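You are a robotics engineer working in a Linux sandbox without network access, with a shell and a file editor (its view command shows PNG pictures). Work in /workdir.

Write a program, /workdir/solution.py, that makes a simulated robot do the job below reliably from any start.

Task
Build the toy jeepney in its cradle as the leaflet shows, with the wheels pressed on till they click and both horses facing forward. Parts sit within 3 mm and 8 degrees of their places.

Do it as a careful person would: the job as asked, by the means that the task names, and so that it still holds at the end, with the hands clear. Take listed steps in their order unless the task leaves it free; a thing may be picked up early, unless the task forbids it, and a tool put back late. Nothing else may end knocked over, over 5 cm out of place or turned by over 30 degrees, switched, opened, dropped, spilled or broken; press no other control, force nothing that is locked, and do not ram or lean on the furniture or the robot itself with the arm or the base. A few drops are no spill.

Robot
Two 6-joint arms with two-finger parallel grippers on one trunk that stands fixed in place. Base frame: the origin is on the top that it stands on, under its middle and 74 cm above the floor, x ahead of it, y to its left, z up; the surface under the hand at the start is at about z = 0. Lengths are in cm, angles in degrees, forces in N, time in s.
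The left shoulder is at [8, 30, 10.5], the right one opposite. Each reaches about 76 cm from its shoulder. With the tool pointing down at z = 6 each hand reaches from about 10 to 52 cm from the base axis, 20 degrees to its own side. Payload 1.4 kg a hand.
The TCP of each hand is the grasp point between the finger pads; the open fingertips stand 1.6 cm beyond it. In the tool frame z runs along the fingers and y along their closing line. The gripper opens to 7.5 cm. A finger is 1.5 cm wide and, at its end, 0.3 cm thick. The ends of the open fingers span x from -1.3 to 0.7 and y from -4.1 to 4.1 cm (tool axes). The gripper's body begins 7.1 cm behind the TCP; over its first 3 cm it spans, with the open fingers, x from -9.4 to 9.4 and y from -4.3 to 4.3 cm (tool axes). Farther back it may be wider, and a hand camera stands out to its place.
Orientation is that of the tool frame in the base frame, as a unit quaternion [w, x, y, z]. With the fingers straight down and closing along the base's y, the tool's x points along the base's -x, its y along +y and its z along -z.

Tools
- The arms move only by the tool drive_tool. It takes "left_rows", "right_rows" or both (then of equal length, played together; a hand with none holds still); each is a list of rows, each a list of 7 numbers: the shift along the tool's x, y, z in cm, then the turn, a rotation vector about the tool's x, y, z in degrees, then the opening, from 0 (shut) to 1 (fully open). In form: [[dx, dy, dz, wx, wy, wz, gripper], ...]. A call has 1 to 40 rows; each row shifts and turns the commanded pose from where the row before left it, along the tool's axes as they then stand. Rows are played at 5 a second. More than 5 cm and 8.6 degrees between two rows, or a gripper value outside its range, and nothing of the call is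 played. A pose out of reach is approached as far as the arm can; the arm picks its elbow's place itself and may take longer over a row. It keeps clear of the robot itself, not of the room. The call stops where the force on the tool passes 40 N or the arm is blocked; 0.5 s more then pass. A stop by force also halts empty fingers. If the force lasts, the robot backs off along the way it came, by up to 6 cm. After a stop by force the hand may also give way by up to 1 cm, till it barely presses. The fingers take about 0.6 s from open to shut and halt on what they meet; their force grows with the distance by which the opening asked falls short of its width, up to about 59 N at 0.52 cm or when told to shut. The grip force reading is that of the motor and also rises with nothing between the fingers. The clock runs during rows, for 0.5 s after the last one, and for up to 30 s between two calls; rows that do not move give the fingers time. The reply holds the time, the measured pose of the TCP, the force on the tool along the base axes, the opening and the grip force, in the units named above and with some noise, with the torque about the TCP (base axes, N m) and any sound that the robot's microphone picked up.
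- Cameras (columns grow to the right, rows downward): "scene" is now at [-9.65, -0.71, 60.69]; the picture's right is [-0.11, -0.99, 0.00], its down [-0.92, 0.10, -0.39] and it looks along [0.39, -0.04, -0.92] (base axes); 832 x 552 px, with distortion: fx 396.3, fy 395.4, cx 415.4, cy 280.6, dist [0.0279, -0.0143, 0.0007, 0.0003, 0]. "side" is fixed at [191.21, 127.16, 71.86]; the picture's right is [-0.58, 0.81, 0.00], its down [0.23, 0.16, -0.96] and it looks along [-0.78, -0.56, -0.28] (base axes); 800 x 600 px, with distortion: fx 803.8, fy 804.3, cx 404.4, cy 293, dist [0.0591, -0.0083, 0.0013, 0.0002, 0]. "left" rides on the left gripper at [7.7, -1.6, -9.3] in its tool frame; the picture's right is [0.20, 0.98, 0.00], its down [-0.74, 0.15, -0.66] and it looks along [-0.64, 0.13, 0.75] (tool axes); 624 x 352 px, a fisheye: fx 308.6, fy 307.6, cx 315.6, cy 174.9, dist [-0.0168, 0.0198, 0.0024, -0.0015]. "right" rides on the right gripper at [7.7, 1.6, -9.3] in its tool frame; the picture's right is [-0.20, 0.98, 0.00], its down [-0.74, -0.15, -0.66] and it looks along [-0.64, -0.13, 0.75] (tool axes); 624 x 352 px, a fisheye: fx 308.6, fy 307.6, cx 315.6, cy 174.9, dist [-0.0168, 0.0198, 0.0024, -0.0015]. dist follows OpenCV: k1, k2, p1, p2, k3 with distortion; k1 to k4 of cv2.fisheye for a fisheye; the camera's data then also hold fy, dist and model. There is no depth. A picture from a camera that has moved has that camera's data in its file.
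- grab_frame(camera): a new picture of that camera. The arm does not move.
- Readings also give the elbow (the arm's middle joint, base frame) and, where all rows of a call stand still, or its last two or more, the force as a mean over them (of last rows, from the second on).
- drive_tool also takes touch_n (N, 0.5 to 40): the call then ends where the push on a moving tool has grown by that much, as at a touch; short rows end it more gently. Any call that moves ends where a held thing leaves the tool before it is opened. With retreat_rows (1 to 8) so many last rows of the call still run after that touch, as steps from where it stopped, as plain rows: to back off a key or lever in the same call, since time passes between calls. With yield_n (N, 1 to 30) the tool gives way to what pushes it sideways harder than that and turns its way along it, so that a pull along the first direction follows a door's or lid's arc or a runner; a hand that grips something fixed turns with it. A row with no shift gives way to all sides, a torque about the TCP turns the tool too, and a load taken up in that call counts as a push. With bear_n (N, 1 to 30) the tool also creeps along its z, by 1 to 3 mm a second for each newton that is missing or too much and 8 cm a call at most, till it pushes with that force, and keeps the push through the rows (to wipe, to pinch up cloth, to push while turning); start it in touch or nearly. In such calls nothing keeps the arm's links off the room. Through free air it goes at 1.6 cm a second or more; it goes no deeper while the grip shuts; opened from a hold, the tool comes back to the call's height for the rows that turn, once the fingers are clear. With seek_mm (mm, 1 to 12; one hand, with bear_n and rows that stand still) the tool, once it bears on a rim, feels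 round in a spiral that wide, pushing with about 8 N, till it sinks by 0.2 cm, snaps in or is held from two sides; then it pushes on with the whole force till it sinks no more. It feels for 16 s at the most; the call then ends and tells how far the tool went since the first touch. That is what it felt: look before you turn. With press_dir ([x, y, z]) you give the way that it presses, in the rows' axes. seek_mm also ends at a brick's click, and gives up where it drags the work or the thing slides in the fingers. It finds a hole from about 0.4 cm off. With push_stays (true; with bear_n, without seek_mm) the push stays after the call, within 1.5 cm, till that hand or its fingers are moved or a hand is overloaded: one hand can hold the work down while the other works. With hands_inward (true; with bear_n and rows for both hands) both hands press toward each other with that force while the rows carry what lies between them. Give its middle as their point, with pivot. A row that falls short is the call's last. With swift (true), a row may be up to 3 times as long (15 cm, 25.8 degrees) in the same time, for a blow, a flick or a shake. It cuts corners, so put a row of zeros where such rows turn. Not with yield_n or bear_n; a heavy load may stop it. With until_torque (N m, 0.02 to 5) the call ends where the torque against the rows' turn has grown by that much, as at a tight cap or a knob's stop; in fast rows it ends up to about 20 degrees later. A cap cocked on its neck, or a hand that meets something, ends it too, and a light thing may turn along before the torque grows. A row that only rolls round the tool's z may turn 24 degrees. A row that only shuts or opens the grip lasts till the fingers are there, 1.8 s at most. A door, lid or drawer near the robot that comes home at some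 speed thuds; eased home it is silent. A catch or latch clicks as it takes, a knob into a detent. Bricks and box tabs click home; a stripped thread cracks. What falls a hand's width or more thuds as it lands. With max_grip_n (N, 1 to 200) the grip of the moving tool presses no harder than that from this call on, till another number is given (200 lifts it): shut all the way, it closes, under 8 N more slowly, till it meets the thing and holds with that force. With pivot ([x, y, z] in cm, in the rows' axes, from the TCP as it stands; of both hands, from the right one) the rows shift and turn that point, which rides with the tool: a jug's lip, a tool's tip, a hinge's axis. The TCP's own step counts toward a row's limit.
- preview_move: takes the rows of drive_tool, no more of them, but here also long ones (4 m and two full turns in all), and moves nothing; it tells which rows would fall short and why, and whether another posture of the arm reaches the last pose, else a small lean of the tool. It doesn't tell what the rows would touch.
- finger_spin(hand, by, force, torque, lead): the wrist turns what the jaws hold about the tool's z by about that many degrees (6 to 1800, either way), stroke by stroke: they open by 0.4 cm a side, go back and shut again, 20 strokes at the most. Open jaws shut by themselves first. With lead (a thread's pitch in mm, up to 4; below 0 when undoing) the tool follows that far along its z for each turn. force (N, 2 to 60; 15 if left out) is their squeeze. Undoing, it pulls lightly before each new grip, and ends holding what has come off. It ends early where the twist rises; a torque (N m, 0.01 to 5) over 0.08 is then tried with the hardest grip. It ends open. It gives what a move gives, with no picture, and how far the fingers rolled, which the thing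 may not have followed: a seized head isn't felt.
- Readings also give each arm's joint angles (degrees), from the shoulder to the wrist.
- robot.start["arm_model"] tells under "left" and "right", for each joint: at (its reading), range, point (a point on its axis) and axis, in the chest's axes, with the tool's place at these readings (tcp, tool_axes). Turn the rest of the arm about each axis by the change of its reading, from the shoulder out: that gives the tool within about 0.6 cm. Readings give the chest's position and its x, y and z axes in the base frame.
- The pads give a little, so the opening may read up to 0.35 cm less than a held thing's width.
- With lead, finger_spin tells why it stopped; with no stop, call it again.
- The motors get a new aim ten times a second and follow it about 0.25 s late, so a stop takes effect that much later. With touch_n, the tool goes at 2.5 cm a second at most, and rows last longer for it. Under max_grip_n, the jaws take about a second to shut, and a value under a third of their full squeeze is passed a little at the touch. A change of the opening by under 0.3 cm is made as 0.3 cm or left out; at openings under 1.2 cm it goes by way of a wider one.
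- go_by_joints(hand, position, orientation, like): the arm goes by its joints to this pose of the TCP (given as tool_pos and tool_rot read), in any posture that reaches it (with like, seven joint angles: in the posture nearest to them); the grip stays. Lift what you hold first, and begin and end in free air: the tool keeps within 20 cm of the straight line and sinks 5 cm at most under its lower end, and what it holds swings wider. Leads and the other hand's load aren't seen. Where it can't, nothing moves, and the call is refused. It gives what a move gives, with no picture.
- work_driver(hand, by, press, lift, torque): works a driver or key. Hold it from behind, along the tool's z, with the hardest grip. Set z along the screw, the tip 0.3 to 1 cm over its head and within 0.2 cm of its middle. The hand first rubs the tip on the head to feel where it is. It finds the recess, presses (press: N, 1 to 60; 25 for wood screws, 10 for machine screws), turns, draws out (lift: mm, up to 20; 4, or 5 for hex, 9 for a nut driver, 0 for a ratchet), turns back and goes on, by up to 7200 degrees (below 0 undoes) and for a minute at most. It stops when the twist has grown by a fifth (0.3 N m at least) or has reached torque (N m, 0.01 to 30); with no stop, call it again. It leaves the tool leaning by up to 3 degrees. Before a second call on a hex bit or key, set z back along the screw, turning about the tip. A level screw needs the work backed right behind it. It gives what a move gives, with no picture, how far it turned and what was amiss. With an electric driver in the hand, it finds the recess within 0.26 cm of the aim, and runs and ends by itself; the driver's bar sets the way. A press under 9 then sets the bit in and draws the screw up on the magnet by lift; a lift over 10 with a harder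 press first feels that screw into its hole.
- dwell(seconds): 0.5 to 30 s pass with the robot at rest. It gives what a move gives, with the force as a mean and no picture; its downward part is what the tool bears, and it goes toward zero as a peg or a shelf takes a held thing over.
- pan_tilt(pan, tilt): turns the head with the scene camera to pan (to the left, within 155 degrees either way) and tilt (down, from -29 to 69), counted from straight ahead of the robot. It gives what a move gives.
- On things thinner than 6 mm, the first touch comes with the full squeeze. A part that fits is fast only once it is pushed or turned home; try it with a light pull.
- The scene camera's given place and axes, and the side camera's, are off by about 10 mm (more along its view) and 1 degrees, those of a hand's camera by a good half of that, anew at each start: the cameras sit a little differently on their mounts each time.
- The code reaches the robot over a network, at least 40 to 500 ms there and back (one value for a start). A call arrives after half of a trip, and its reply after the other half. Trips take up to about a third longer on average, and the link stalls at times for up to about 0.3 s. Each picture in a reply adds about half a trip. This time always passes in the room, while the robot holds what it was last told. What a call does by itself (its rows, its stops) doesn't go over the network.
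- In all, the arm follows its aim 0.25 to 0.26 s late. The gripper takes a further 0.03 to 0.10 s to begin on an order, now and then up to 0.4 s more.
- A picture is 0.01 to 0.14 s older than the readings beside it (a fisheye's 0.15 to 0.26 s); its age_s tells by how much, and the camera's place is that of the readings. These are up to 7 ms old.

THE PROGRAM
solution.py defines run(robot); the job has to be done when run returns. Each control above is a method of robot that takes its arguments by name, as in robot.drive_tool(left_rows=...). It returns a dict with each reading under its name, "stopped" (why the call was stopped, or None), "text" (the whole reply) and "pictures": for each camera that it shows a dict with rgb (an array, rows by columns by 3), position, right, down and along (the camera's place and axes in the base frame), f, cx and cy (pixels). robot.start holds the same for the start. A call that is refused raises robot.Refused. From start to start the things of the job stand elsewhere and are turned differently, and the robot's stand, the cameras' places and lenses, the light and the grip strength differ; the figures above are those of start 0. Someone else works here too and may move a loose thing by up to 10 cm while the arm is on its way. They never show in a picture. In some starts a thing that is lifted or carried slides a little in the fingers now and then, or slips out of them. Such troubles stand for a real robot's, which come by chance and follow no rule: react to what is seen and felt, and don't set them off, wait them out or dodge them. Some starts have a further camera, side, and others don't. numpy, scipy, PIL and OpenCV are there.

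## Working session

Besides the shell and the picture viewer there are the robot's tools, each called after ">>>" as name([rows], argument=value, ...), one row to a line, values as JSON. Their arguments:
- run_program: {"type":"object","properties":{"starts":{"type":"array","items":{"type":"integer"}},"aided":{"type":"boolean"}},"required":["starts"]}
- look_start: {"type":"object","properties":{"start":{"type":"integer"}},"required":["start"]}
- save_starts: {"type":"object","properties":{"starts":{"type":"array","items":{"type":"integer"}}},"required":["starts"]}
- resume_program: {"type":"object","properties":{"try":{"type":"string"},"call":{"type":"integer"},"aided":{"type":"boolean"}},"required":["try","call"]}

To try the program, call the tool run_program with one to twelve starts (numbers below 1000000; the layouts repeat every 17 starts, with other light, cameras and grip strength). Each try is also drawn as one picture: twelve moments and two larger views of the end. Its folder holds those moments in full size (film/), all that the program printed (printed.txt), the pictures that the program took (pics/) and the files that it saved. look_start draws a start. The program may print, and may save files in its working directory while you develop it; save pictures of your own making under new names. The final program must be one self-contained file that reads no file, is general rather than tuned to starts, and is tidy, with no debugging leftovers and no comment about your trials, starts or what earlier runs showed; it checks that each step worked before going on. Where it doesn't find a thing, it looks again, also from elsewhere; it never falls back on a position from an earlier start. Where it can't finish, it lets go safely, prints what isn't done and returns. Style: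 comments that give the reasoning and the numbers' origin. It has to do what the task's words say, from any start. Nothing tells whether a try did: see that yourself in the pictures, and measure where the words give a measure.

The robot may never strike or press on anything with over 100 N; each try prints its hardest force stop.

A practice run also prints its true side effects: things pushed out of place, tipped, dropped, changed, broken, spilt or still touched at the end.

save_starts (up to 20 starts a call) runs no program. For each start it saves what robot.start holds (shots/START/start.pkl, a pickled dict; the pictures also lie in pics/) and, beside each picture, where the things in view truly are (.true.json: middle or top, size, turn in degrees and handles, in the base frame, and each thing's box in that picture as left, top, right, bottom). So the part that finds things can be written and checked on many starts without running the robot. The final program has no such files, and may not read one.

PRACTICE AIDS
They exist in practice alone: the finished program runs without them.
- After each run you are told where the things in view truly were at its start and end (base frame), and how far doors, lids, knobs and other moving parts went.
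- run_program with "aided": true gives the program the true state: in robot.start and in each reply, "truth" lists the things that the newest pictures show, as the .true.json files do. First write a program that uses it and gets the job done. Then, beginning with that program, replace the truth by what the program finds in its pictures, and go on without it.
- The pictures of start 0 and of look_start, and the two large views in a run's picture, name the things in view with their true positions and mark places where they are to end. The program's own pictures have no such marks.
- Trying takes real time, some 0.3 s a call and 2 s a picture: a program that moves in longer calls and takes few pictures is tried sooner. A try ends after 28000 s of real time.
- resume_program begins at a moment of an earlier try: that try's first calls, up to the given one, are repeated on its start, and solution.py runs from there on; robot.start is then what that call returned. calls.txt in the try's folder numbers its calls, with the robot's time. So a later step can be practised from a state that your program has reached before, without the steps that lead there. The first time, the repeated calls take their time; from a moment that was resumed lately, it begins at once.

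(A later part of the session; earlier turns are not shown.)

```bash
cd /workdir; cat src/j_planner.py src/k_scout.py
```

```text
# ----------------------------------------------------------------------------------------------
# Planning the next move of a part: straight to its seat, or by way of one or two stops, where
# it gets another grip or another hand. Costs are in about the risk of a tilt of 40 degrees.
# ----------------------------------------------------------------------------------------------
Move = collections.namedtuple("Move", "cost part hand grip width skew opening seat")

# Beyond the reach of a square grip, the fingers may close askew: the part then leans over and turns
# on the spot (degrees) into line with the pads. A slot lets it lean, but its board would turn too.
SKEWS = sorted((abs(lean) / 4 + abs(turn) / 8, lean, turn)
               for lean in (0, -8, 8, -16, 16) for turn in (0, -5, 5, -10, 10, -20, 20, -30, 30, -45, 45))
TURN_IN_SLOT, STOP_COST = 10, 5
# How a part may be stood on the table (rotation vector, degrees), and the cost of its tipping over.
STANDS = collections.defaultdict(lambda: [((0, 0, 0), 0)], {
    "wheel": [((90, 0, 0), 0)], "bench": [((0, 0, 0), 0), ((0, 90, 0), 3)], "panel": [((0, 0, 0), 4)],
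    "windscreen": [((0, 0, 0), 4)], "horse": [((0, 0, 0), 3)]})


class Planner:
    def __init__(self, world, part, without=(), keep_off=(), failed=()):
        """`without` are things taken to be gone; stops are to be far from the places `keep_off`;
        grips like those of the `failed` moves are dearer."""
        self.world, self.part, self.without, self.keep_off = world, part, [part, *without], keep_off
        self.grips, self.hands = Grips(part), list(world.hands.values())
        self.spaces = [Space(world, hand, OPEN, self.without, other_parked=True) for hand in self.hands]
        self.take, self.skew, self.opening = map(np.array, zip(*map(self.takes, self.spaces)))
        self.shunned = np.zeros(self.take.shape)
        for move in (move for move in failed if move.part is part):
            unlike = np.linalg.norm((self.grips.pose - move.grip) * (3, 3, 3, 1), axis=(1, 2))
            self.shunned[self.hands.index(move.hand)] += 4 * ramp(unlike, 3, 1)
        if not isinstance(part.holder, Hand):
            self.take, self.shunned = self.take + self.shunned, 0

    def costs(self, space, T, spare=SPARE_TO_TAKE, way_out=LIFT):
        return pose_costs(space, T @ self.grips.pose, self.grips.width + spare, way_out)

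    def takes(self, space):
        """For each grip, the cost of taking the part where it is, and the skew and opening for that."""
        grips, part = self.grips, self.part
        cost, skews, openings = np.full(len(grips.cost), np.inf), grips.pose.copy(), grips.width.copy()
        if isinstance(part.holder, Hand):
            cost[0] = 0 if part.holder is space.hand else np.inf
            return cost, skews, openings
        X = part.pose @ grips.pose
        for extra, lean, turn in SKEWS[:1] if part.kind == "wheel" else SKEWS:
            if part.holder is not None:
                extra += abs(turn) / 3 if abs(turn) <= TURN_IN_SLOT else np.inf
            # What costs much more than the best take can't win, not even if it spares a stop.
            i = np.flatnonzero((np.minimum(cost, cost.min() + STOP_COST + 3) > extra + grips.cost) & (X[:, 2, 2] < -0.3))
            if len(i):
                skew = skewed(X[i], lean, turn)
                opening = np.minimum(grips.width[i] + SPARE_TO_TAKE + np.hypot(lean, turn) / 14, OPEN)
                new = extra + grips.cost[i] + pose_costs(space, X[i] @ skew, opening, LIFT)
                for k in np.flatnonzero(new < cost[i]):
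                    if not extra or straddles(part.shape, grips.pose[i[k]] @ skew[k], opening[k]):
                        cost[i[k]], skews[i[k]], openings[i[k]] = new[k], skew[k], opening[k]
        return cost, skews, openings

    def leaves(self, seat):
        """For each hand and grip, the cost of setting the part into the seat."""
        strays = [(thing.shape, thing.pose) for thing in self.world.things
                  if thing.known and thing.holder is None and thing not in self.without and thing.kind in FACES]
        swept = np.vstack([apply(shift(out * way_out_of(seat)) @ seat_pose(seat), self.part.shape.skin) for out in (0, 0.7, 1.4)])
        if gaps(swept, np.zeros(len(swept)), strays).min() < 0.6:
            return np.full(self.take.shape, np.inf)
        return self.grips.best_in_family(np.array([self.costs(space, seat_pose(seat), SPARE_TO_LEAVE, way_out_of(seat))
                                                   for space in self.spaces]))

    def best(self, total, seat):
        h, k = np.unravel_index(total.argmin(), total.shape)
        return Move(total[h, k], self.part, self.hands[h], self.grips.pose[k], self.grips.width[k],
                    self.skew[h, k], self.opening[h, k], seat)

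    def next_move(self, seat):
        leave = self.leaves(seat)
        direct = self.best(self.take + self.shunned + leave, seat)
        if direct.cost < STOP_COST + 2 or np.isinf(leave.min()):
            return direct
        return min(direct, self.to_stop(leave), key=lambda move: move.cost)

    def to_stop(self, leave=0):
        """The best move to a stop, if it costs `leave` to finish with each hand and grip. Stops on
        the table are first rated as if it were bare, and in full only once they seem best."""
        stops = self.slot_stops() + self.table_stops() if np.isfinite(self.take.min()) else []
        if not stops:
            return self.best(self.take + np.inf, None)
        stops, extra = [stop for stop, _ in stops], STOP_COST + np.array([cost for _, cost in stops])
        bare = [Space(self.world, hand, OPEN, self.world.things, other_parked=True) for hand in self.hands]

        def rate(stop, spaces):
            return [self.costs(space, seat_pose(stop)) for space in spaces]
        exact = np.array([stop.holder is not None for stop in stops])
        work = np.array([rate(stop, self.spaces if full else bare) for stop, full in zip(stops, exact)], np.float32)
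        while True:
            down, up = self.grips.best_in_family(work), work + self.grips.cost
            last = extra + (up + leave).min((1, 2))
            onward = np.minimum(last, extra + (up + (down + last[:, None, None]).min(0)).min((1, 2)))
            total = self.take + down + onward[:, None, None]
            k = total.min((1, 2)).argmin()
            if exact[k] or np.isinf(total[k].min()):
                return self.best(total[k], stops[k])
            work[k], exact[k] = rate(stops[k], self.spaces), True

    def wanted_free(self, place):
        return any(np.linalg.norm(place[:2] - spot[:2]) < 10 + self.part.shape.radius for spot in self.keep_off)

    def slot_stops(self):
        """Empty slots in the boards, either way round. A panel also stands on end in a windscreen's."""
        kind, stops = self.part.kind, []
        for board in (thing for thing in self.world.things if thing.known and thing.kind.endswith("board")):
            others = [(thing.shape, thing.pose) for thing in self.world.things
                      if thing.known and thing not in (board, self.part)]
            for slot_kind, T, _ in board_slots(1 if board.kind == "left board" else -1):
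                ways = [np.eye(4)] * (slot_kind == kind)
                if (slot_kind, kind) == ("windscreen", "panel"):
                    ways = [flat(0, 0, np.pi / 2) @ resting(kind, (0, turn, 0)) for turn in (-90, 90)]
                place = apply(board.pose @ T, [(0, 0, 0.5)])
                if gaps(place, np.zeros(1), others)[0] > 0.8 and not self.wanted_free(place[0]):
                    stops += [(Seat(board, T @ flat(0, 0, yaw) @ way, LIFT), 1) for way in ways for yaw in (0, np.pi)]
        return stops

    def table_stops(self):
        """Poses on bare table, in the best spots for each hand and for both together."""
        world, bodies, kind = self.world, self.world.bodies([self.part]), self.part.kind
        spots = np.array([(x, y, 1.0) for x in np.arange(-30, 70, 3) for y in np.arange(-50, 100, 3)])
        spots = spots[world.on_table(spots, 3) & (gaps(spots, np.zeros(len(spots)), bodies) > 2.5)]
        spots = spots[[not self.wanted_free(spot) for spot in spots]]
        elbow_room = cKDTree(np.vstack([apply(T, shape.skin) for shape, T in bodies])).query(spots)[0]
        # A hand works best 25 to 42 cm from its foot, and in front of the head's pole.
        awkward = np.array([np.maximum(np.abs(np.linalg.norm(spots - hand.links.foot, axis=1) - 33.5) - 8.5, 0)
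                            for hand in self.hands]) + np.maximum(5 - spots[:, 0], 0)
        chosen = []
        for weights, count in (((0.5, 0), 5), ((0.5, 0.5), 3)):
            merit = np.minimum(elbow_room, 12) - weights @ awkward
            for _ in range(min(count, len(spots))):
                chosen.append(merit.argmax())
                merit[np.linalg.norm(spots - spots[chosen[-1]], axis=1) < 5] -= 3
        skin, yaws = self.part.shape.skin[::3], np.arange(0, 360, 360 if kind == "wheel" else 24) * DEG
        poses = [(flat(*spots[k, :2], yaw) @ resting(kind, turn), cost)
                 for k in set(chosen) for yaw in yaws for turn, cost in STANDS[kind]]
        return [(Seat(None, T, LIFT), cost) for T, cost in poses if gaps(apply(T, skin), np.zeros(len(skin)), bodies).min() > 2]


# ----------------------------------------------------------------------------------------------
# A part beyond the reach of any grip is drawn nearer. With the hand rolled on its side and nearly
# level, the shut fingers reach 7 cm farther than a grip does. On a flat top they would only slide,
# as they rub no harder than the table: their sloping underside has to lie on a far edge.
# ----------------------------------------------------------------------------------------------
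CELL, CELLS = 0.2, 45       # height maps: cm a cell, and cells to either side of the part's middle


def height_map(shape, T):
    grid = np.stack(np.meshgrid(*[np.arange(-CELLS, CELLS + 1) * CELL] * 2, 0, indexing="ij"), -1)[:, :, 0]
    rays = unit(grid.reshape(-1, 3) - 1000 * UP)
    depth = shape.cast(apply(inv(T), 1000 * UP), rays @ T[:3, :3])[0]
    return np.maximum(1000 + depth * rays[:, 2], 0).reshape(grid.shape[:2])


def resting_heights(heights, R):
    """Over each cell, the height of the tool point at which the shut fingers, turned by R, touch."""
    ring = np.concatenate([np.linspace(a, b, 25) for a, b in itertools.pairwise([(0, -1), (0, 1), (1, 1), (1, -1), (0, -1)])])
    points = np.vstack([np.c_[0.54 + (back - 0.54) * ring[:, 0], outer * ring[:, 1], np.full(len(ring), z)] @ R.T
                        for z in np.arange(1.6, -3, -0.08) for back, _, outer in [finger_section(z)]])
    points = points[np.argsort(points[:, 2])]
    cells, lowest = np.unique(np.rint(points[:, :2] / CELL).astype(int), axis=0, return_index=True)
    padded, n = np.pad(heights, CELLS), len(heights)
    return functools.reduce(np.maximum, (padded[i:i + n, j:j + n] - z for (i, j), z in zip(cells + CELLS, points[lowest, 2])))


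def plan_drag(world, hand, part):
    """The tool's pose in the part's frame and the shift to make, or None."""
    middle = apply(part.pose, part.shape.centre)
    frame = flat(*middle[:2], np.arctan2(*(middle - hand.links.foot)[1::-1]))     # x points away from the arm
    heights, skin = height_map(part.shape, inv(frame) @ part.pose), apply(part.pose, part.shape.skin)
    pulls = []
    for turn in np.arange(-45, 46, 15) * DEG:
        way = -frame[:3, :3] @ (np.cos(turn), np.sin(turn), 0)
        free = [gaps(skin + cm * way, np.zeros(len(skin)), world.obstacles([part])).min() > 0.8 for cm in range(2, 11)]
        length = 1 + np.argmin([*free, False])
        tipping = 3 * (part.kind == "bench") * (1 - (way @ part.pose[:3, 0]) ** 2)
        pulls += [(length * way, tipping - 0.4 * length * np.cos(turn))] * int(length > 2)
    options = []
    for tilt, roll in itertools.product(range(40, 71, 5), range(-90, 91, 30)):
        R = hand.links.forward([0, 0, np.pi / 2, (90 - tilt) * DEG, 0, roll * DEG])[0][0, :3, :3]
        resting_at = resting_heights(heights, R)
        slope = np.stack(np.gradient(cv2.blur(resting_at, (3, 3)), CELL), -1)
        for pull, cost in pulls:
            # The fingers have to rise along the pull, also if they come down 0.4 cm off.
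            rise = slope @ (unit(pull) @ frame[:3, :2])
            hold = minimum_filter(np.where(rise > 0.55 * np.linalg.norm(slope, axis=2), np.minimum(rise, 0.5), 0), 3)
            i, j = np.nonzero(hold > 0.14)
            X = np.tile(pose(R), (len(i), 1, 1))
            X[:, :3, 3] = np.c_[(i - CELLS) * CELL, (j - CELLS) * CELL, resting_at[i, j]]
            room = hand.postures(shift(1.5 * UP) @ frame @ X)[1]
            costs = cost - 8 * hold[i, j] - 6 * cv2.blur(hold, (5, 5))[i, j] + 3 * ramp(room, 8 * DEG, 0) + 99 * (room < 2 * DEG)
            options += [(costs[k], frame @ X[k], pull) for k in np.argsort(costs)[:6:2] if costs[k] < 50]
    space, balls = Space(world, hand, 0, [part], other_parked=True), hand_balls(0, 0)
    for _, X, pull in sorted(options, key=lambda option: option[0]):
        q, room = hand.postures(np.array([shift(share * pull) @ X for share in np.linspace(0, 1, 6)]))
        lies_on_it = gaps(apply(shift(0.3 * UP) @ X, balls[:, :3]), balls[:, 3], [(part.shape, part.pose)]).min() < 0
        if room.min() > 1 * DEG and space.clearance(q).min() > 0.45 and not lies_on_it:
            return inv(part.pose) @ X, pull
    return None


# ----------------------------------------------------------------------------------------------
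# Looking for things.
# ----------------------------------------------------------------------------------------------
FOLDED = np.array([-20, 88, 79, 0]) * DEG       # shoulder to swing, with the hand high and near its foot
IN_SLOT = spread((0.08, 0.08, 0.02), (1, 1, 2))
# The ways (rotation vectors, degrees) in which a part can lie on the table; upright comes first.
RESTS = collections.defaultdict(lambda: [(0, 0, 0)], {
    "wheel": [(90, 0, 0), (-90, 0, 0), (0, 0, 0)], "sign": [(0, 0, 0), (0, 90, 0)]})


class Scout:
    """The arms, all the things, and the ways of finding out where these are."""

    def __init__(self, robot):
        self.world = World(robot.start)
        self.arms = {hand: Arm(robot, self.world, hand) for hand in self.world.hands.values()}
        self.left, self.right = self.arms.values()
        self.chassis = self.world.add("chassis")
        self.boards = {side: self.world.add(name + " board") for side, name in ((1, "left"), (-1, "right"))}
        self.leaflet = self.world.add("leaflet")
        self.missing = {self.leaflet}       # not worth another search until they are needed
        self.loose = [self.world.add(kind) for kind in ("roof", "bonnet", "bench", "bench", "sign")]
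        self.roof, self.bonnet, *self.benches, self.sign = self.loose
        # Only the left board carries a windscreen.
        self.stock = {side: [] for side in SIDES}
        for side, board in self.boards.items():
            for kind, T, _ in board_slots(side)[:5 if side > 0 else 4]:
                self.stock[side].append(self.world.add(kind))
                self.stock[side][-1].put(board, T, IN_SLOT)

    def survey(self):
        """The left camera sweeps the table from high up, and all things are sought in its pictures.
        The fingers show in them too, open and nearly shut, which tells how the camera sits."""
        world, shots = self.world, []
        for arm in (self.right, self.left):
            arm.travel(np.r_[arm.q[0], FOLDED, arm.q[5]])
        for slew in (78, 56, 34, 12, -10, -32, -54, -72):
            self.left.travel(np.array([slew, -18, 84, 80, 10, 95]) * DEG, OPEN if slew > 20 else 1.2)
            shots.append(self.left.shoot())
        for k in (2, 3, 1, 4):
            world.track(shots[k], self.left.hand)
        things = (self.chassis, *self.boards.values(), self.leaflet, *self.loose)
        sure = {thing: self.find_in(shots, thing) > 0.5 for thing in things}
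        sure[self.sign] &= any(world.read_sign(shot, self.sign) for shot in shots if self.sign.known)
        for arm in self.arms.values():
            arm.to_present()
            arm.hand.parking = self.parking(arm)
        for thing in things:
            if not sure[thing] and thing not in self.missing:
                self.search(thing, () if thing.known else shots)

    def parking(self, arm):
        """A folded posture, to which the arm can swing freely, that points away from all the work."""
        q = np.array([np.r_[slew, FOLDED, 0] for slew in np.arange(-135, 136, 15) * DEG])
        work = np.array([thing.pose[:3, 3] for thing in self.world.things if thing.known] +
                        [other.links.foot for other in self.arms if other is not arm.hand])
        away = cKDTree(work).query(arm.hand.links.forward(q)[0][:, :3, 3] * (1, 1, 0))[0]
        clear, now = Space(self.world, arm.hand, OPEN).clearance(q), np.abs(q[:, 0] - arm.q[0]).argmin()
        tightest = np.array([clear[min(k, now):max(k, now) + 1].min() for k in range(len(q))])
        return q[np.argmax(np.minimum(away, 35) + 10 * tightest - np.abs(q[:, 0]))]

    def use(self, hand):
        """Gives the arm of that hand, with the other one out of its way."""
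        for other in self.arms.values():
            if other.hand is not hand and np.abs(other.q - other.hand.parking).max() > 0.1:
                other.travel(other.hand.parking)
        return self.arms[hand]

    def find_in(self, shots, thing, near=None):
        """Seeks a thing afresh in these pictures, anywhere or near a place. Gives the score."""
        side = next((side for side, board in self.boards.items() if board is thing), 0)

        def where(place):
            if self.chassis.known:      # the boards flank it, and the leaflet stands behind it
                x, y, _ = apply(inv(self.chassis.pose), [*place, 0])
                if side * y < 0 or (thing is self.leaflet and np.hypot(x - 30, y) > 25):
                    return False
            return near is None or np.linalg.norm(place - near[:2]) < 16
        # A board is sought together with its wheels and panel, which tell its ends apart.
        carried = [solid for part in self.world.things if part.holder is thing and part.kind in ("wheel", "panel")
                   for solid in moved(part.shape.solids, part.local)]
        rests = [resting(thing.kind, turn) for turn in RESTS[thing.kind]]
        score = self.world.find(thing, shots, rests, Shape(thing.shape.solids + carried), where)
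        if score and thing in self.loose and self.may_lean(thing):
            thing.loosen(spread((0.3, 0.3, 0.5), (8, 8, 2)))
        if score:
            self.world.track_in(shots, thing)
        for arm in self.arms.values():
            arm.to_present()
        return score

    def may_lean(self, thing):
        """A thing that seems to touch another may lie on it."""
        skin = apply(thing.pose, thing.shape.skin)
        return gaps(skin, np.zeros(len(skin)), self.world.bodies([thing])).min() < 0.5

    def vantage(self, place, without=(), eyes=(), facing=None):
        """An arm and a posture with a clear view of the place, from elsewhere than these `eyes`,
        and if possible of a face with the normal `facing`."""
        options, bodies = [], self.world.bodies(without)
        aim = np.array([0, -np.sin(12 * DEG), np.cos(12 * DEG)])      # the fingers fill the lower half
        for hand, arm in self.arms.items():
            slew = np.arctan2(*(place - hand.links.foot)[1::-1])
            q = np.array([(slew, 0, np.pi / 2, (90 - lean) * DEG, 0, roll * DEG)
                          for lean in (-25, -5, 15, 35, 55) for roll in (-100, -60, -25, 0, 25, 60, 100)])
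            cameras = np.tile(hand.links.forward(q)[0] @ hand.camera.local, (4, 1, 1))
            distance, sight = np.repeat([20, 25, 32, 42], len(q)), cameras[:, :3, :3] @ aim
            cameras[:, :3, 3] = place - distance[:, None] * sight
            q, room = hand.postures(cameras @ inv(hand.camera.local))
            clear = Space(self.world, hand, OPEN, other_parked=True).clearance(q)
            hidden = cast([(shape, shift(-place) @ T) for shape, T in bodies], -sight)[0] < distance
            cost = distance / 8 + 5 * (1 + sight[:, 2]) + 0.4 * np.abs(q - arm.q).sum(1) + 20 * hidden
            cost += sum(6 * ramp(sight @ unit(place - eye), 0.8, 1) for eye in eyes) + 2 * (arm is self.right)
            cost += 0 if facing is None else 10 * ramp(np.abs(sight @ facing), 0.65, 0.3)
            options += [(cost[k], len(options) + k, arm, q[k]) for k in np.flatnonzero((room > 0.05) & (clear > 2.5))]
        if not options:
            raise Setback("no view of the place")
        return min(options, key=lambda option: option[0])[2:]

    def view(self, place, without=(), eyes=(), facing=None):
        arm, q = self.vantage(place, without, eyes, facing)
        self.use(arm.hand).travel(q, None if arm.load else OPEN)
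        return arm.shoot()

    def study(self, shot, *things):
        """Follows the things and what holds them; tells for each whether it is where it should be.
        The fingers and the jeepney so far serve as landmarks. The loose things close by are
        checked too: someone may have moved them."""
        world, found = self.world, {}
        world.track(shot, shot.hand)
        for thing in (*things, self.chassis):
            found.update({link: world.follow(shot, link) for link in thing.chain if link.known and link not in found})
        for thing in world.things:
            if thing.known and thing not in found:
                distance = np.linalg.norm(thing.pose[:3, 3] - shot.hand.camera.pose[:3, 3])
                if thing.chain[0] is self.chassis and thing.kind != "horse" and distance < 28:
                    world.track(shot, thing)
                elif thing.holder is None and thing is not self.leaflet and distance < 35:
                    thing.lost = world.follow(shot, thing) is False and distance < 28
        trace("look", self, shot, things, found)
        return found

    def look(self, arm, *things):
        return self.study(arm.shoot(), *things)

    def shown(self, shot, places):
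        """Which of the places a picture shows, from near enough to find a small part there."""
        shot.hand.stand_at(shot.q, shot.width)
        seen, scene = apply(inv(shot.hand.camera.pose), places), self.world.scene(shot.hand)
        self.arms[shot.hand].to_present()
        distance = np.linalg.norm(seen, axis=1)
        return shot.view.shows(shot.view.project(seen), 25) & (distance < 55) & (cast(scene, unit(seen))[0] > distance - 2)

    def keep_above(self, thing):
        """A lost thing may be anywhere within 10 cm. The arms rise above all that, and stay there."""
        top = 7.5 if thing in self.boards.values() else 4.5
        fence = [(Shape([rod((0, 0), thing.shape.radius + 10, 2, 0, top, ANY)]), shift(thing.pose[:3, 3] * (1, 1, 0)))]
        for hand, arm in self.arms.items():
            space = Space(self.world, hand, OPEN)
            q = np.array([arm.q, *space.exits(arm.q)])
            centres, radii = arm_balls(hand, q, OPEN)
            free = np.array([gaps(balls, radii, fence).min() > 1 for balls in centres])
            if not free[0] and (free & (space.clearance(q) > 1)).any():
                arm.travel(q[np.argmax(free & (space.clearance(q) > 1))])
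        self.world.fenced_off = fence

    def search(self, thing, shots=()):
        """Seeks a thing that is lost, or not sure; `shots` have been searched for it in vain."""
        thing.lost = True
        try:
            if thing.placed:
                self.keep_above(thing)
            if not any(self.spotted(shot, thing) for shot in self.sweep(thing, shots)):
                self.missing.add(thing)
        finally:
            self.world.fenced_off = []

    def sweep(self, thing, shots):
        """Pictures of where the thing was, from two sides, then of what none has shown, nearest first."""
        grid = np.array([(x, y, 1.5) for x in range(-25, 71, 6) for y in range(-45, 96, 6)])
        places = grid[self.world.on_table(grid, -12)]
        start = apply(thing.pose, thing.shape.centre) if thing.placed else places.mean(0)
        places = places[np.argsort(np.linalg.norm(places - start, axis=1))]
        unseen, eyes = np.ones(len(places), bool), []
        for shot in shots:
            unseen &= ~self.shown(shot, places)
        for k in range(16):
            place = start if k < 2 and thing.placed else places[unseen.argmax()]
            unseen &= np.linalg.norm(places - place, axis=1) > 1
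            try:
                shot = self.view(place, eyes=eyes[-1:])
            except Setback:
                continue
            eyes.append(shot.hand.camera.pose[:3, 3])
            unseen &= ~self.shown(shot, places)
            unseen |= not unseen.any()
            yield shot

    def spotted(self, shot, thing):
        """Whether the picture shows a lost thing: in its slot after all, or else somewhere else."""
        self.study(shot, *thing.chain[-2:-1])
        if thing.holder is not None:
            thing.lost = False
            if thing.known and self.world.follow(shot, thing):
                return True
        return bool(self.find_in([shot], thing)) and self.confirm(thing, shot)

    def confirm(self, thing, shot):
        """A find counts if it was seen well and whole, or else if a look from elsewhere bears it out.
        A sign has to be read: other yellow things look like it, and it may be upside down."""
        middle, eyes, is_sign = apply(thing.pose, thing.shape.centre), [shot.hand.camera.pose[:3, 3]], thing is self.sign
        corners = apply(inv(shot.hand.camera.pose) @ thing.pose, thing.shape.skin)
        whole = shot.view.shows(shot.view.project(corners), 10).all() and np.linalg.norm(middle - eyes[0]) < 30
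        well_seen = whole and self.world.match(shot, thing).score > 0.62
        if well_seen and not self.may_lean(thing) and (not is_sign or self.world.read_sign(shot, thing)):
            return True
        second = self.view(middle, [thing], eyes, thing.pose[:3, 0] if is_sign else None)
        as_expected = self.study(second, thing)[thing] and self.world.match(second, thing).score > 0.7
        if as_expected or self.find_in([second], thing, middle):
            well_seen &= bool(self.world.track(shot, thing))
            if is_sign and not any(self.world.read_sign(picture, thing) for picture in (second, shot)):
                thing.lost = not (well_seen and thing.pose[2, 2] > 0.8)
        for arm in self.arms.values():
            arm.to_present()
        return thing.known
```

```bash
cd /workdir; cat src/l_builder.py
```

```text
# ----------------------------------------------------------------------------------------------
# The work.
# ----------------------------------------------------------------------------------------------
JUST_GRIPPED = spread((0.06, 0.03, 0.05), (0.7, 1.5, 0.7))
JUST_LEFT = spread((0.12, 0.1, 0.18), (1.5, 2, 1.5))
CARRIED = spread((0.05, 0.005, 0.04), (0.1, 1, 0.1))
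TOUCHED = spread((0.06, 0.06, 0), (0, 0, 0.4))      # the play of the chassis in its cradle
# Offsets tried in turn when a part lands on a rim, along and across the line of sight, in units of
# the play: 0.15 cm in a slot or on a peg, 0.22 cm on an axle.
HOPS = [(0, 0), (0, 0), (-1, 0), (1, 0), (0, 1), (0, -1), (-2, 0), (2, 0)]


class Builder(Scout):
    def __init__(self, robot):
        super().__init__(robot)
        self.failed = []

    # ---- Taking a part ----

    def sight(self, arm, part):
        """Makes sure that the part, and the board that it may be in, are where they were."""
        before, found = part.pose, self.look(arm, part)
        for thing in part.chain:
            if found[thing] is False and thing is not self.chassis:
                thing.lost = True
                raise Setback(f"the {thing.kind} is not where it was")
        if np.linalg.norm(untwist(inv(before) @ part.pose) / spread(2.5, 25)) > 1:
            raise Setback(f"the {part.kind} has been moved")

    def approach(self, arm, part, aim, opening):
        """Goes to the pose aim(), which follows the part. A part that may have been moved or is
        known only roughly is first looked at from higher up."""
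        doubt = np.trace(self.world.belief.doubt(self.world.belief.between(arm.hand, part)[1])[:3, :3])
        if part.holder is None or doubt > 0.4 ** 2:
            for higher in (shift(5 * UP) @ aim(), shift(2 * UP) @ aim() @ shift(0, 0, -5)):
                q, room = arm.hand.posture(higher)
                if room > 0 and Space(self.world, arm.hand, max(opening, 4)).clearance(q)[0] > 1:
                    arm.travel(q, max(opening, 4))
                    self.sight(arm, part)
                    break
        q, room = arm.hand.posture(aim())
        if room < -1 * DEG:
            raise Setback("out of reach")
        arm.travel(q, opening)
        self.sight(arm, part)

    def pick(self, move):
        arm, part, opening = self.use(move.hand), move.part, move.opening

        def aim(back=0):
            return part.pose @ move.grip @ move.skew @ shift(0, 0, -back)
        self.approach(arm, part, lambda: arm.stood_off(aim()), opening)
        arm.settle(arm.stood_off(aim()), 0.6)
        arm.glide(aim(STAND_OFF / 2))
        self.sight(arm, part)
        arm.settle(aim(STAND_OFF / 2), 0.3)
        if arm.glide(aim(), 0.7) or arm.miss(aim()) > 0.8:
            arm.glide(arm.stood_off(aim()))
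            raise Setback(f"something is in the way of the {part.kind}")
        arm.open_to(0)
        trace("gripped", self, arm, move)
        # The pads give a little. A horse that is taken lengthwise may be met at its nose or its chest.
        if abs(arm.width - move.width + 0.1) > (0.75 if part.kind == "horse" and move.width > 1 else 0.4):
            arm.let_go(opening)
            part.loosen(NUDGED[0])
            part.lost = not self.look(arm, part)[part]
            raise Setback(f"the fingers did not close on the {part.kind}")
        arm.held_width = arm.width
        askew = spread((0.15, 0, 0.15), (0, 4, 0)) * np.linalg.norm(rotvec(move.skew[:3, :3])) / (15 * DEG)
        part.gripped_by(arm.hand, move.grip, JUST_GRIPPED + askew)
        if np.linalg.norm(arm.reply[arm.name + "_ft_force"]) > 9:
            arm.relax()
        arm.glide(shift(LIFT) @ arm.hand.pose, 0.5)
        self.look(arm, part)

    def drag(self, part):
        """Draws a far part nearer, pressing on its edge with about 4 N."""
        hand = min(self.arms, key=lambda hand: np.linalg.norm(part.pose[:3, 3] - hand.links.foot))
        plan = plan_drag(self.world, hand, part)
        if plan is None:
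            raise Setback(f"the {part.kind} cannot be reached")
        (touch, pull), arm = plan, self.use(hand)
        trace("drag", (part.pose @ touch)[:3, 3], pull, untwist(touch))
        self.approach(arm, part, lambda: shift(2.5 * UP + 1.5 * unit(pull)) @ part.pose @ touch, 0)
        arm.glide(shift(0.8 * UP) @ part.pose @ touch)
        self.sight(arm, part)
        arm.settle(shift(0.6 * UP) @ part.pose @ touch, 0.2)
        down = arm.line_to(part.pose @ touch, 0.4)
        along = arm.line_to(shift(pull) @ part.pose @ touch, 0.6, down[-1])
        up = arm.line_to(shift(pull + 3 * UP) @ part.pose @ touch, 1.0, along[-1])
        arm.play(down + [arm.leading(T, -4 * UP) for T in down[-1:] * 3 + along] + up)
        part.local, part.lost = shift(pull) @ part.local, True

    # ---- Setting it down ----

    def turned_to_suit(self, arm, seat):
        """The seat, with the held part turned the way that suits the hand best; None if none does."""
        part = arm.load
        turns = same_looking_turns(part.kind)
        cost = pose_costs(Space(self.world, arm.hand, OPEN, [part], other_parked=True),
                          seat_pose(seat) @ turns @ inv(part.local), arm.width + SPARE_TO_LEAVE, way_out_of(seat))
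        return seat._replace(local=seat.local @ turns[cost.argmin()]) if np.isfinite(cost.min()) else None

    def place(self, arm, seat):
        """Brings the held part into the seat, looking and feeling; it is still held at the end."""
        part, watch = arm.load, [arm.load] + [seat.holder] * (seat.holder is not None)
        way = unit(way_out_of(seat))
        on_axle = abs(way @ UP) < 0.5
        depth, play = (1.05, 0.22) if on_axle else (0.8, 0.15)      # how far it goes in, and its play
        # The camera sees a panel edge-on and can't tell well where its ends are. So it goes in toe
        # first, slides up to the slot's end and then lowers its heel, as one does by hand.
        toe_first = part.kind == "panel" and seat.holder is self.chassis
        toe = np.array([7.46 * np.sign(part.local[0, 0]) * toe_first, 0, 0])
        heel_up = shift(toe - 0.5 * unit(toe)) @ pose(rot(3 * DEG * np.cross(UP, unit(toe)))) @ shift(-toe)

        def aim(gap, hop=(0, 0), stance=heel_up):
            """The tool's pose with the part `gap` cm short of its seat."""
            sight = unit(np.cross(way, np.cross(seat_pose(seat)[:3, 3] - arm.hand.camera.pose[:3, 3], way)))
            aside = play * (hop[0] * sight + hop[1] * np.cross(way, sight))
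            return shift(gap * way + aside) @ seat_pose(seat) @ stance @ inv(part.local)

        def short():
            return (apply(part.pose, toe) - apply(seat_pose(seat), toe)) @ way

        def lower(to, hop, stance):
            """Goes down in short steps, so as not to press hard on a rim; False if held up."""
            for _ in range(4):
                before, step = short(), min(short() - to, 0.33)
                if step < 0.12 or -way @ arm.reply[arm.name + "_ft_force"] < -12:
                    break
                arm.glide(aim(before - step, hop, stance), 0.2)
                trace("seated", self, arm, seat)
                if before - short() < step / 3:
                    break
            return short() < to + 0.27
        q, room = arm.hand.postures(np.array([shift(up * UP) @ aim(gap) for gap, up in ((depth + 1, 0.8), (1.5, 3), (1.5, 0))]))
        arm.travel(q[np.argmax(np.minimum(Space(self.world, arm.hand, arm.width).clearance(q), 0.4) - (room < 0))])
        part.loosen(CARRIED)
        self.look(arm, *watch)
        if seat.holder is None:
            arm.glide(aim(0.5), 0.7)
            arm.settle(aim(0.5), 0.2)
            arm.glide(aim(-0.05), 0.25)
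            return
        for hop in HOPS:
            arm.glide(aim(depth + 0.35, hop), 0.6)
            self.look(arm, *watch)
            arm.settle(aim(depth + 0.3, hop), 0.11)
            trace("hover", self, arm, seat)
            arm.glide(aim(depth - 0.45, hop), 0.2)
            trace("seated", self, arm, seat)
            if on_axle:
                if self.press(arm, -way, short):
                    return
            elif toe_first:
                if lower(0.2, hop, heel_up):
                    slide = arm.line_to(shift(seat_pose(seat)[:3, :3] @ unit(toe) * 0.8) @ arm.hand.pose, 0.25)
                    arm.play(slide + arm.line_to(aim(0.25, hop, shift(0.3 * unit(toe))), 0.2, slide[-1]))
                    trace("seated", self, arm, seat)
                    if lower(-0.05, hop, np.eye(4)):
                        return
            elif lower(-0.05, hop, np.eye(4)):
                return
            arm.glide(shift((depth + 0.35 - short()) * way) @ arm.hand.pose, 0.5)
            part.loosen(CARRIED)
            seat.holder.loosen(TOUCHED)
        raise Setback(f"the {part.kind} does not go into its place")

    def press(self, arm, way, short):
        """Pushes a wheel along its axle, harder and harder, until it is heard to click. If the first
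        push leaves it far short, the axle has missed the bore."""
        unloaded, clicks = arm.reading, arm.clicks
        for newtons in (10, 16, 22, 28, 34):
            stopped = arm.lean(newtons, way, unloaded)
            trace("press", newtons, short(), untwist(inv(unloaded) @ arm.reading) / spread(1, 1))
            if stopped or arm.clicks > clicks or not -1.2 < short() < 0.8 - newtons / 30:
                break
        arm.relax()
        return arm.clicks > clicks

    def release(self, arm, seat):
        """Lets go, draws back, and tells whether the part sits in its seat."""
        part, clicked = arm.load, abs(way_out_of(seat) @ UP) < 0.5
        if seat.holder is None:
            part.hand_to(None, spread((0.1, 0.1, 0.15), 2))
        else:
            part.put(seat.holder, seat.local, IN_SLOT if clicked else JUST_LEFT)
            seat.holder.loosen(TOUCHED)
        arm.let_go(arm.width + SPARE_TO_LEAVE + 0.1)
        if clicked:
            self.look(arm)
            return True
        return self.sits(part, seat, arm.shoot())

    def sits(self, part, seat, shot):
        """Whether the part is seen in its seat with all its foot down. A long part may rest on a rim
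        with one end, 0.74 cm up; if this picture can't rule that out, others are taken."""
        foot, seen, eyes = np.vstack(part.shape.solids[0][:2])[::2] * (1, 1, 0), False, []
        for last in (False, False, True):
            seen = bool(self.study(shot, part)[part]) or seen
            trace("left", self, part, seat)
            if seen and seat.holder is None:
                return True
            if seen:
                T, rows = self.world.belief.between(seat.holder, part)
                off = np.abs(apply(inv(seat.local) @ T, foot) - foot)
                heights = np.c_[np.tile(UP, (len(foot), 1)), np.cross(foot, UP)] @ rows
                doubt = 1.5 * np.sqrt(self.world.belief.doubt(heights).diagonal())
                trace("corners", off[:, 2], doubt, off[:, :2].max(0))
                if (off[:, 2] + doubt * (not last)).max() < 0.37 and off[:, :2].mean(0).max() < 0.27:
                    step = untwist(inv(seat.local) @ T)
                    part.put(seat.holder, seat.local @ flat(step[0], step[1], step[5]), IN_SLOT)
                    return True
            if not last:
                eyes.append(shot.hand.camera.pose[:3, 3])
                shot = self.view(apply(part.pose, part.shape.centre), [part], eyes)
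        part.lost = not seen
        return False

    # ---- The steps ----

    def carry_out(self, move):
        """Makes a move; gives the seat in which the part then sits."""
        trace("move", self, move)
        arm, part = self.arms[move.hand], move.part
        self.failed.append(move)        # until it has worked
        if arm.load is not part:
            self.pick(move)
        turned = self.turned_to_suit(arm, move.seat)
        if turned is None:
            raise Setback(f"the {part.kind} sits in the fingers otherwise than planned")
        self.place(arm, turned)
        if not self.release(arm, turned):
            raise Setback(f"the {part.kind} does not sit right")
        self.failed.pop()
        return move.seat

    def in_the_way(self, part, seat):
        """The waiting part, nearest first, without which this one could be taken and set in place."""
        places = np.array([part.pose[:3, 3], seat_pose(seat)[:3, 3]])

        def distance(thing):
            return cKDTree(apply(thing.pose, thing.shape.skin)).query(places)[0].min()
        near = sorted((thing for thing in self.world.things if thing.known and thing.kind in FACES and thing is not part
                       and thing.holder in (None, *self.boards.values()) and distance(thing) < 16), key=distance)

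        def possible(without):
            planner = Planner(self.world, part, without)
            return np.isfinite(planner.take.min() + planner.leaves(seat).min())
        if near and not possible(()) and possible(near):
            return next((thing for thing in near if possible([thing])), near[0])
        return None

    def take_stock(self, needed):
        for thing in self.world.things:
            if not thing.known and all(link.known for link in thing.chain[:-1]):
                if thing in needed or thing not in self.missing:
                    self.search(thing)
                if thing in needed and not thing.known:
                    raise Setback(f"the {thing.kind} was not found")

    def advance(self, part, seat):
        """Does the next thing that brings the part nearer to its seat. True once it sits there."""
        held = next((arm.load for arm in self.arms.values() if arm.load), None)
        if held is None:
            self.take_stock(part.chain + seat.holder.chain)
        places = [seat_pose(seat)[:3, 3], part.pose[:3, 3]]
        if held in (None, part):
            move = Planner(self.world, part, failed=self.failed).next_move(seat)
            if np.isfinite(move.cost):
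                return self.carry_out(move) is seat
        other = held or self.in_the_way(part, seat)
        move = other and Planner(self.world, other, keep_off=places, failed=self.failed).to_stop()
        if move and np.isfinite(move.cost):
            self.carry_out(move)
        elif held is None and part.holder is None:
            self.drag(part)
        else:
            raise Setback(f"there is no way to bring the {part.kind} to its place")
        return False

    def mount(self, part, seat):
        reason = "it took too many moves"
        for _ in range(10):
            try:
                if self.advance(part, seat):
                    return
            except Setback as setback:
                reason = str(setback)
                trace("SETBACK", reason)
        raise Setback(reason)

    def steps(self):
        """The leaflet's steps: each part with its seat."""
        def on(holder, x, y, z):
            return Seat(holder, shift(x, y, z), LIFT)
        chassis, stock = self.chassis, self.stock
        steps = [(stock[side][k], Seat(chassis, flat(x, side * 5.05, (1 - side) * np.pi / 2, AXLE_Z), np.array([0, side * 1.5, 0])))
                 for side in (1, -1) for k, x in enumerate(AXLES_X)]
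        steps += [(bench, on(chassis, 5.7, side * 1.95, DECK)) for bench, side in zip(self.benches, SIDES)]
        steps += [(stock[1][4], on(chassis, -4.39, 0, DECK)), (self.bonnet, on(chassis, -8.76, 0, DECK))]
        steps += [(stock[side][2], on(chassis, 4.19, side * 3.55, DECK)) for side in SIDES]
        steps += [(self.roof, on(chassis, 3.3, 0, 10.41)), (self.sign, on(self.roof, -7.08, 0, 1.16))]
        return steps + [(stock[side][3], on(self.bonnet, -1.79, side * 1.6, 3.31)) for side in SIDES]
```

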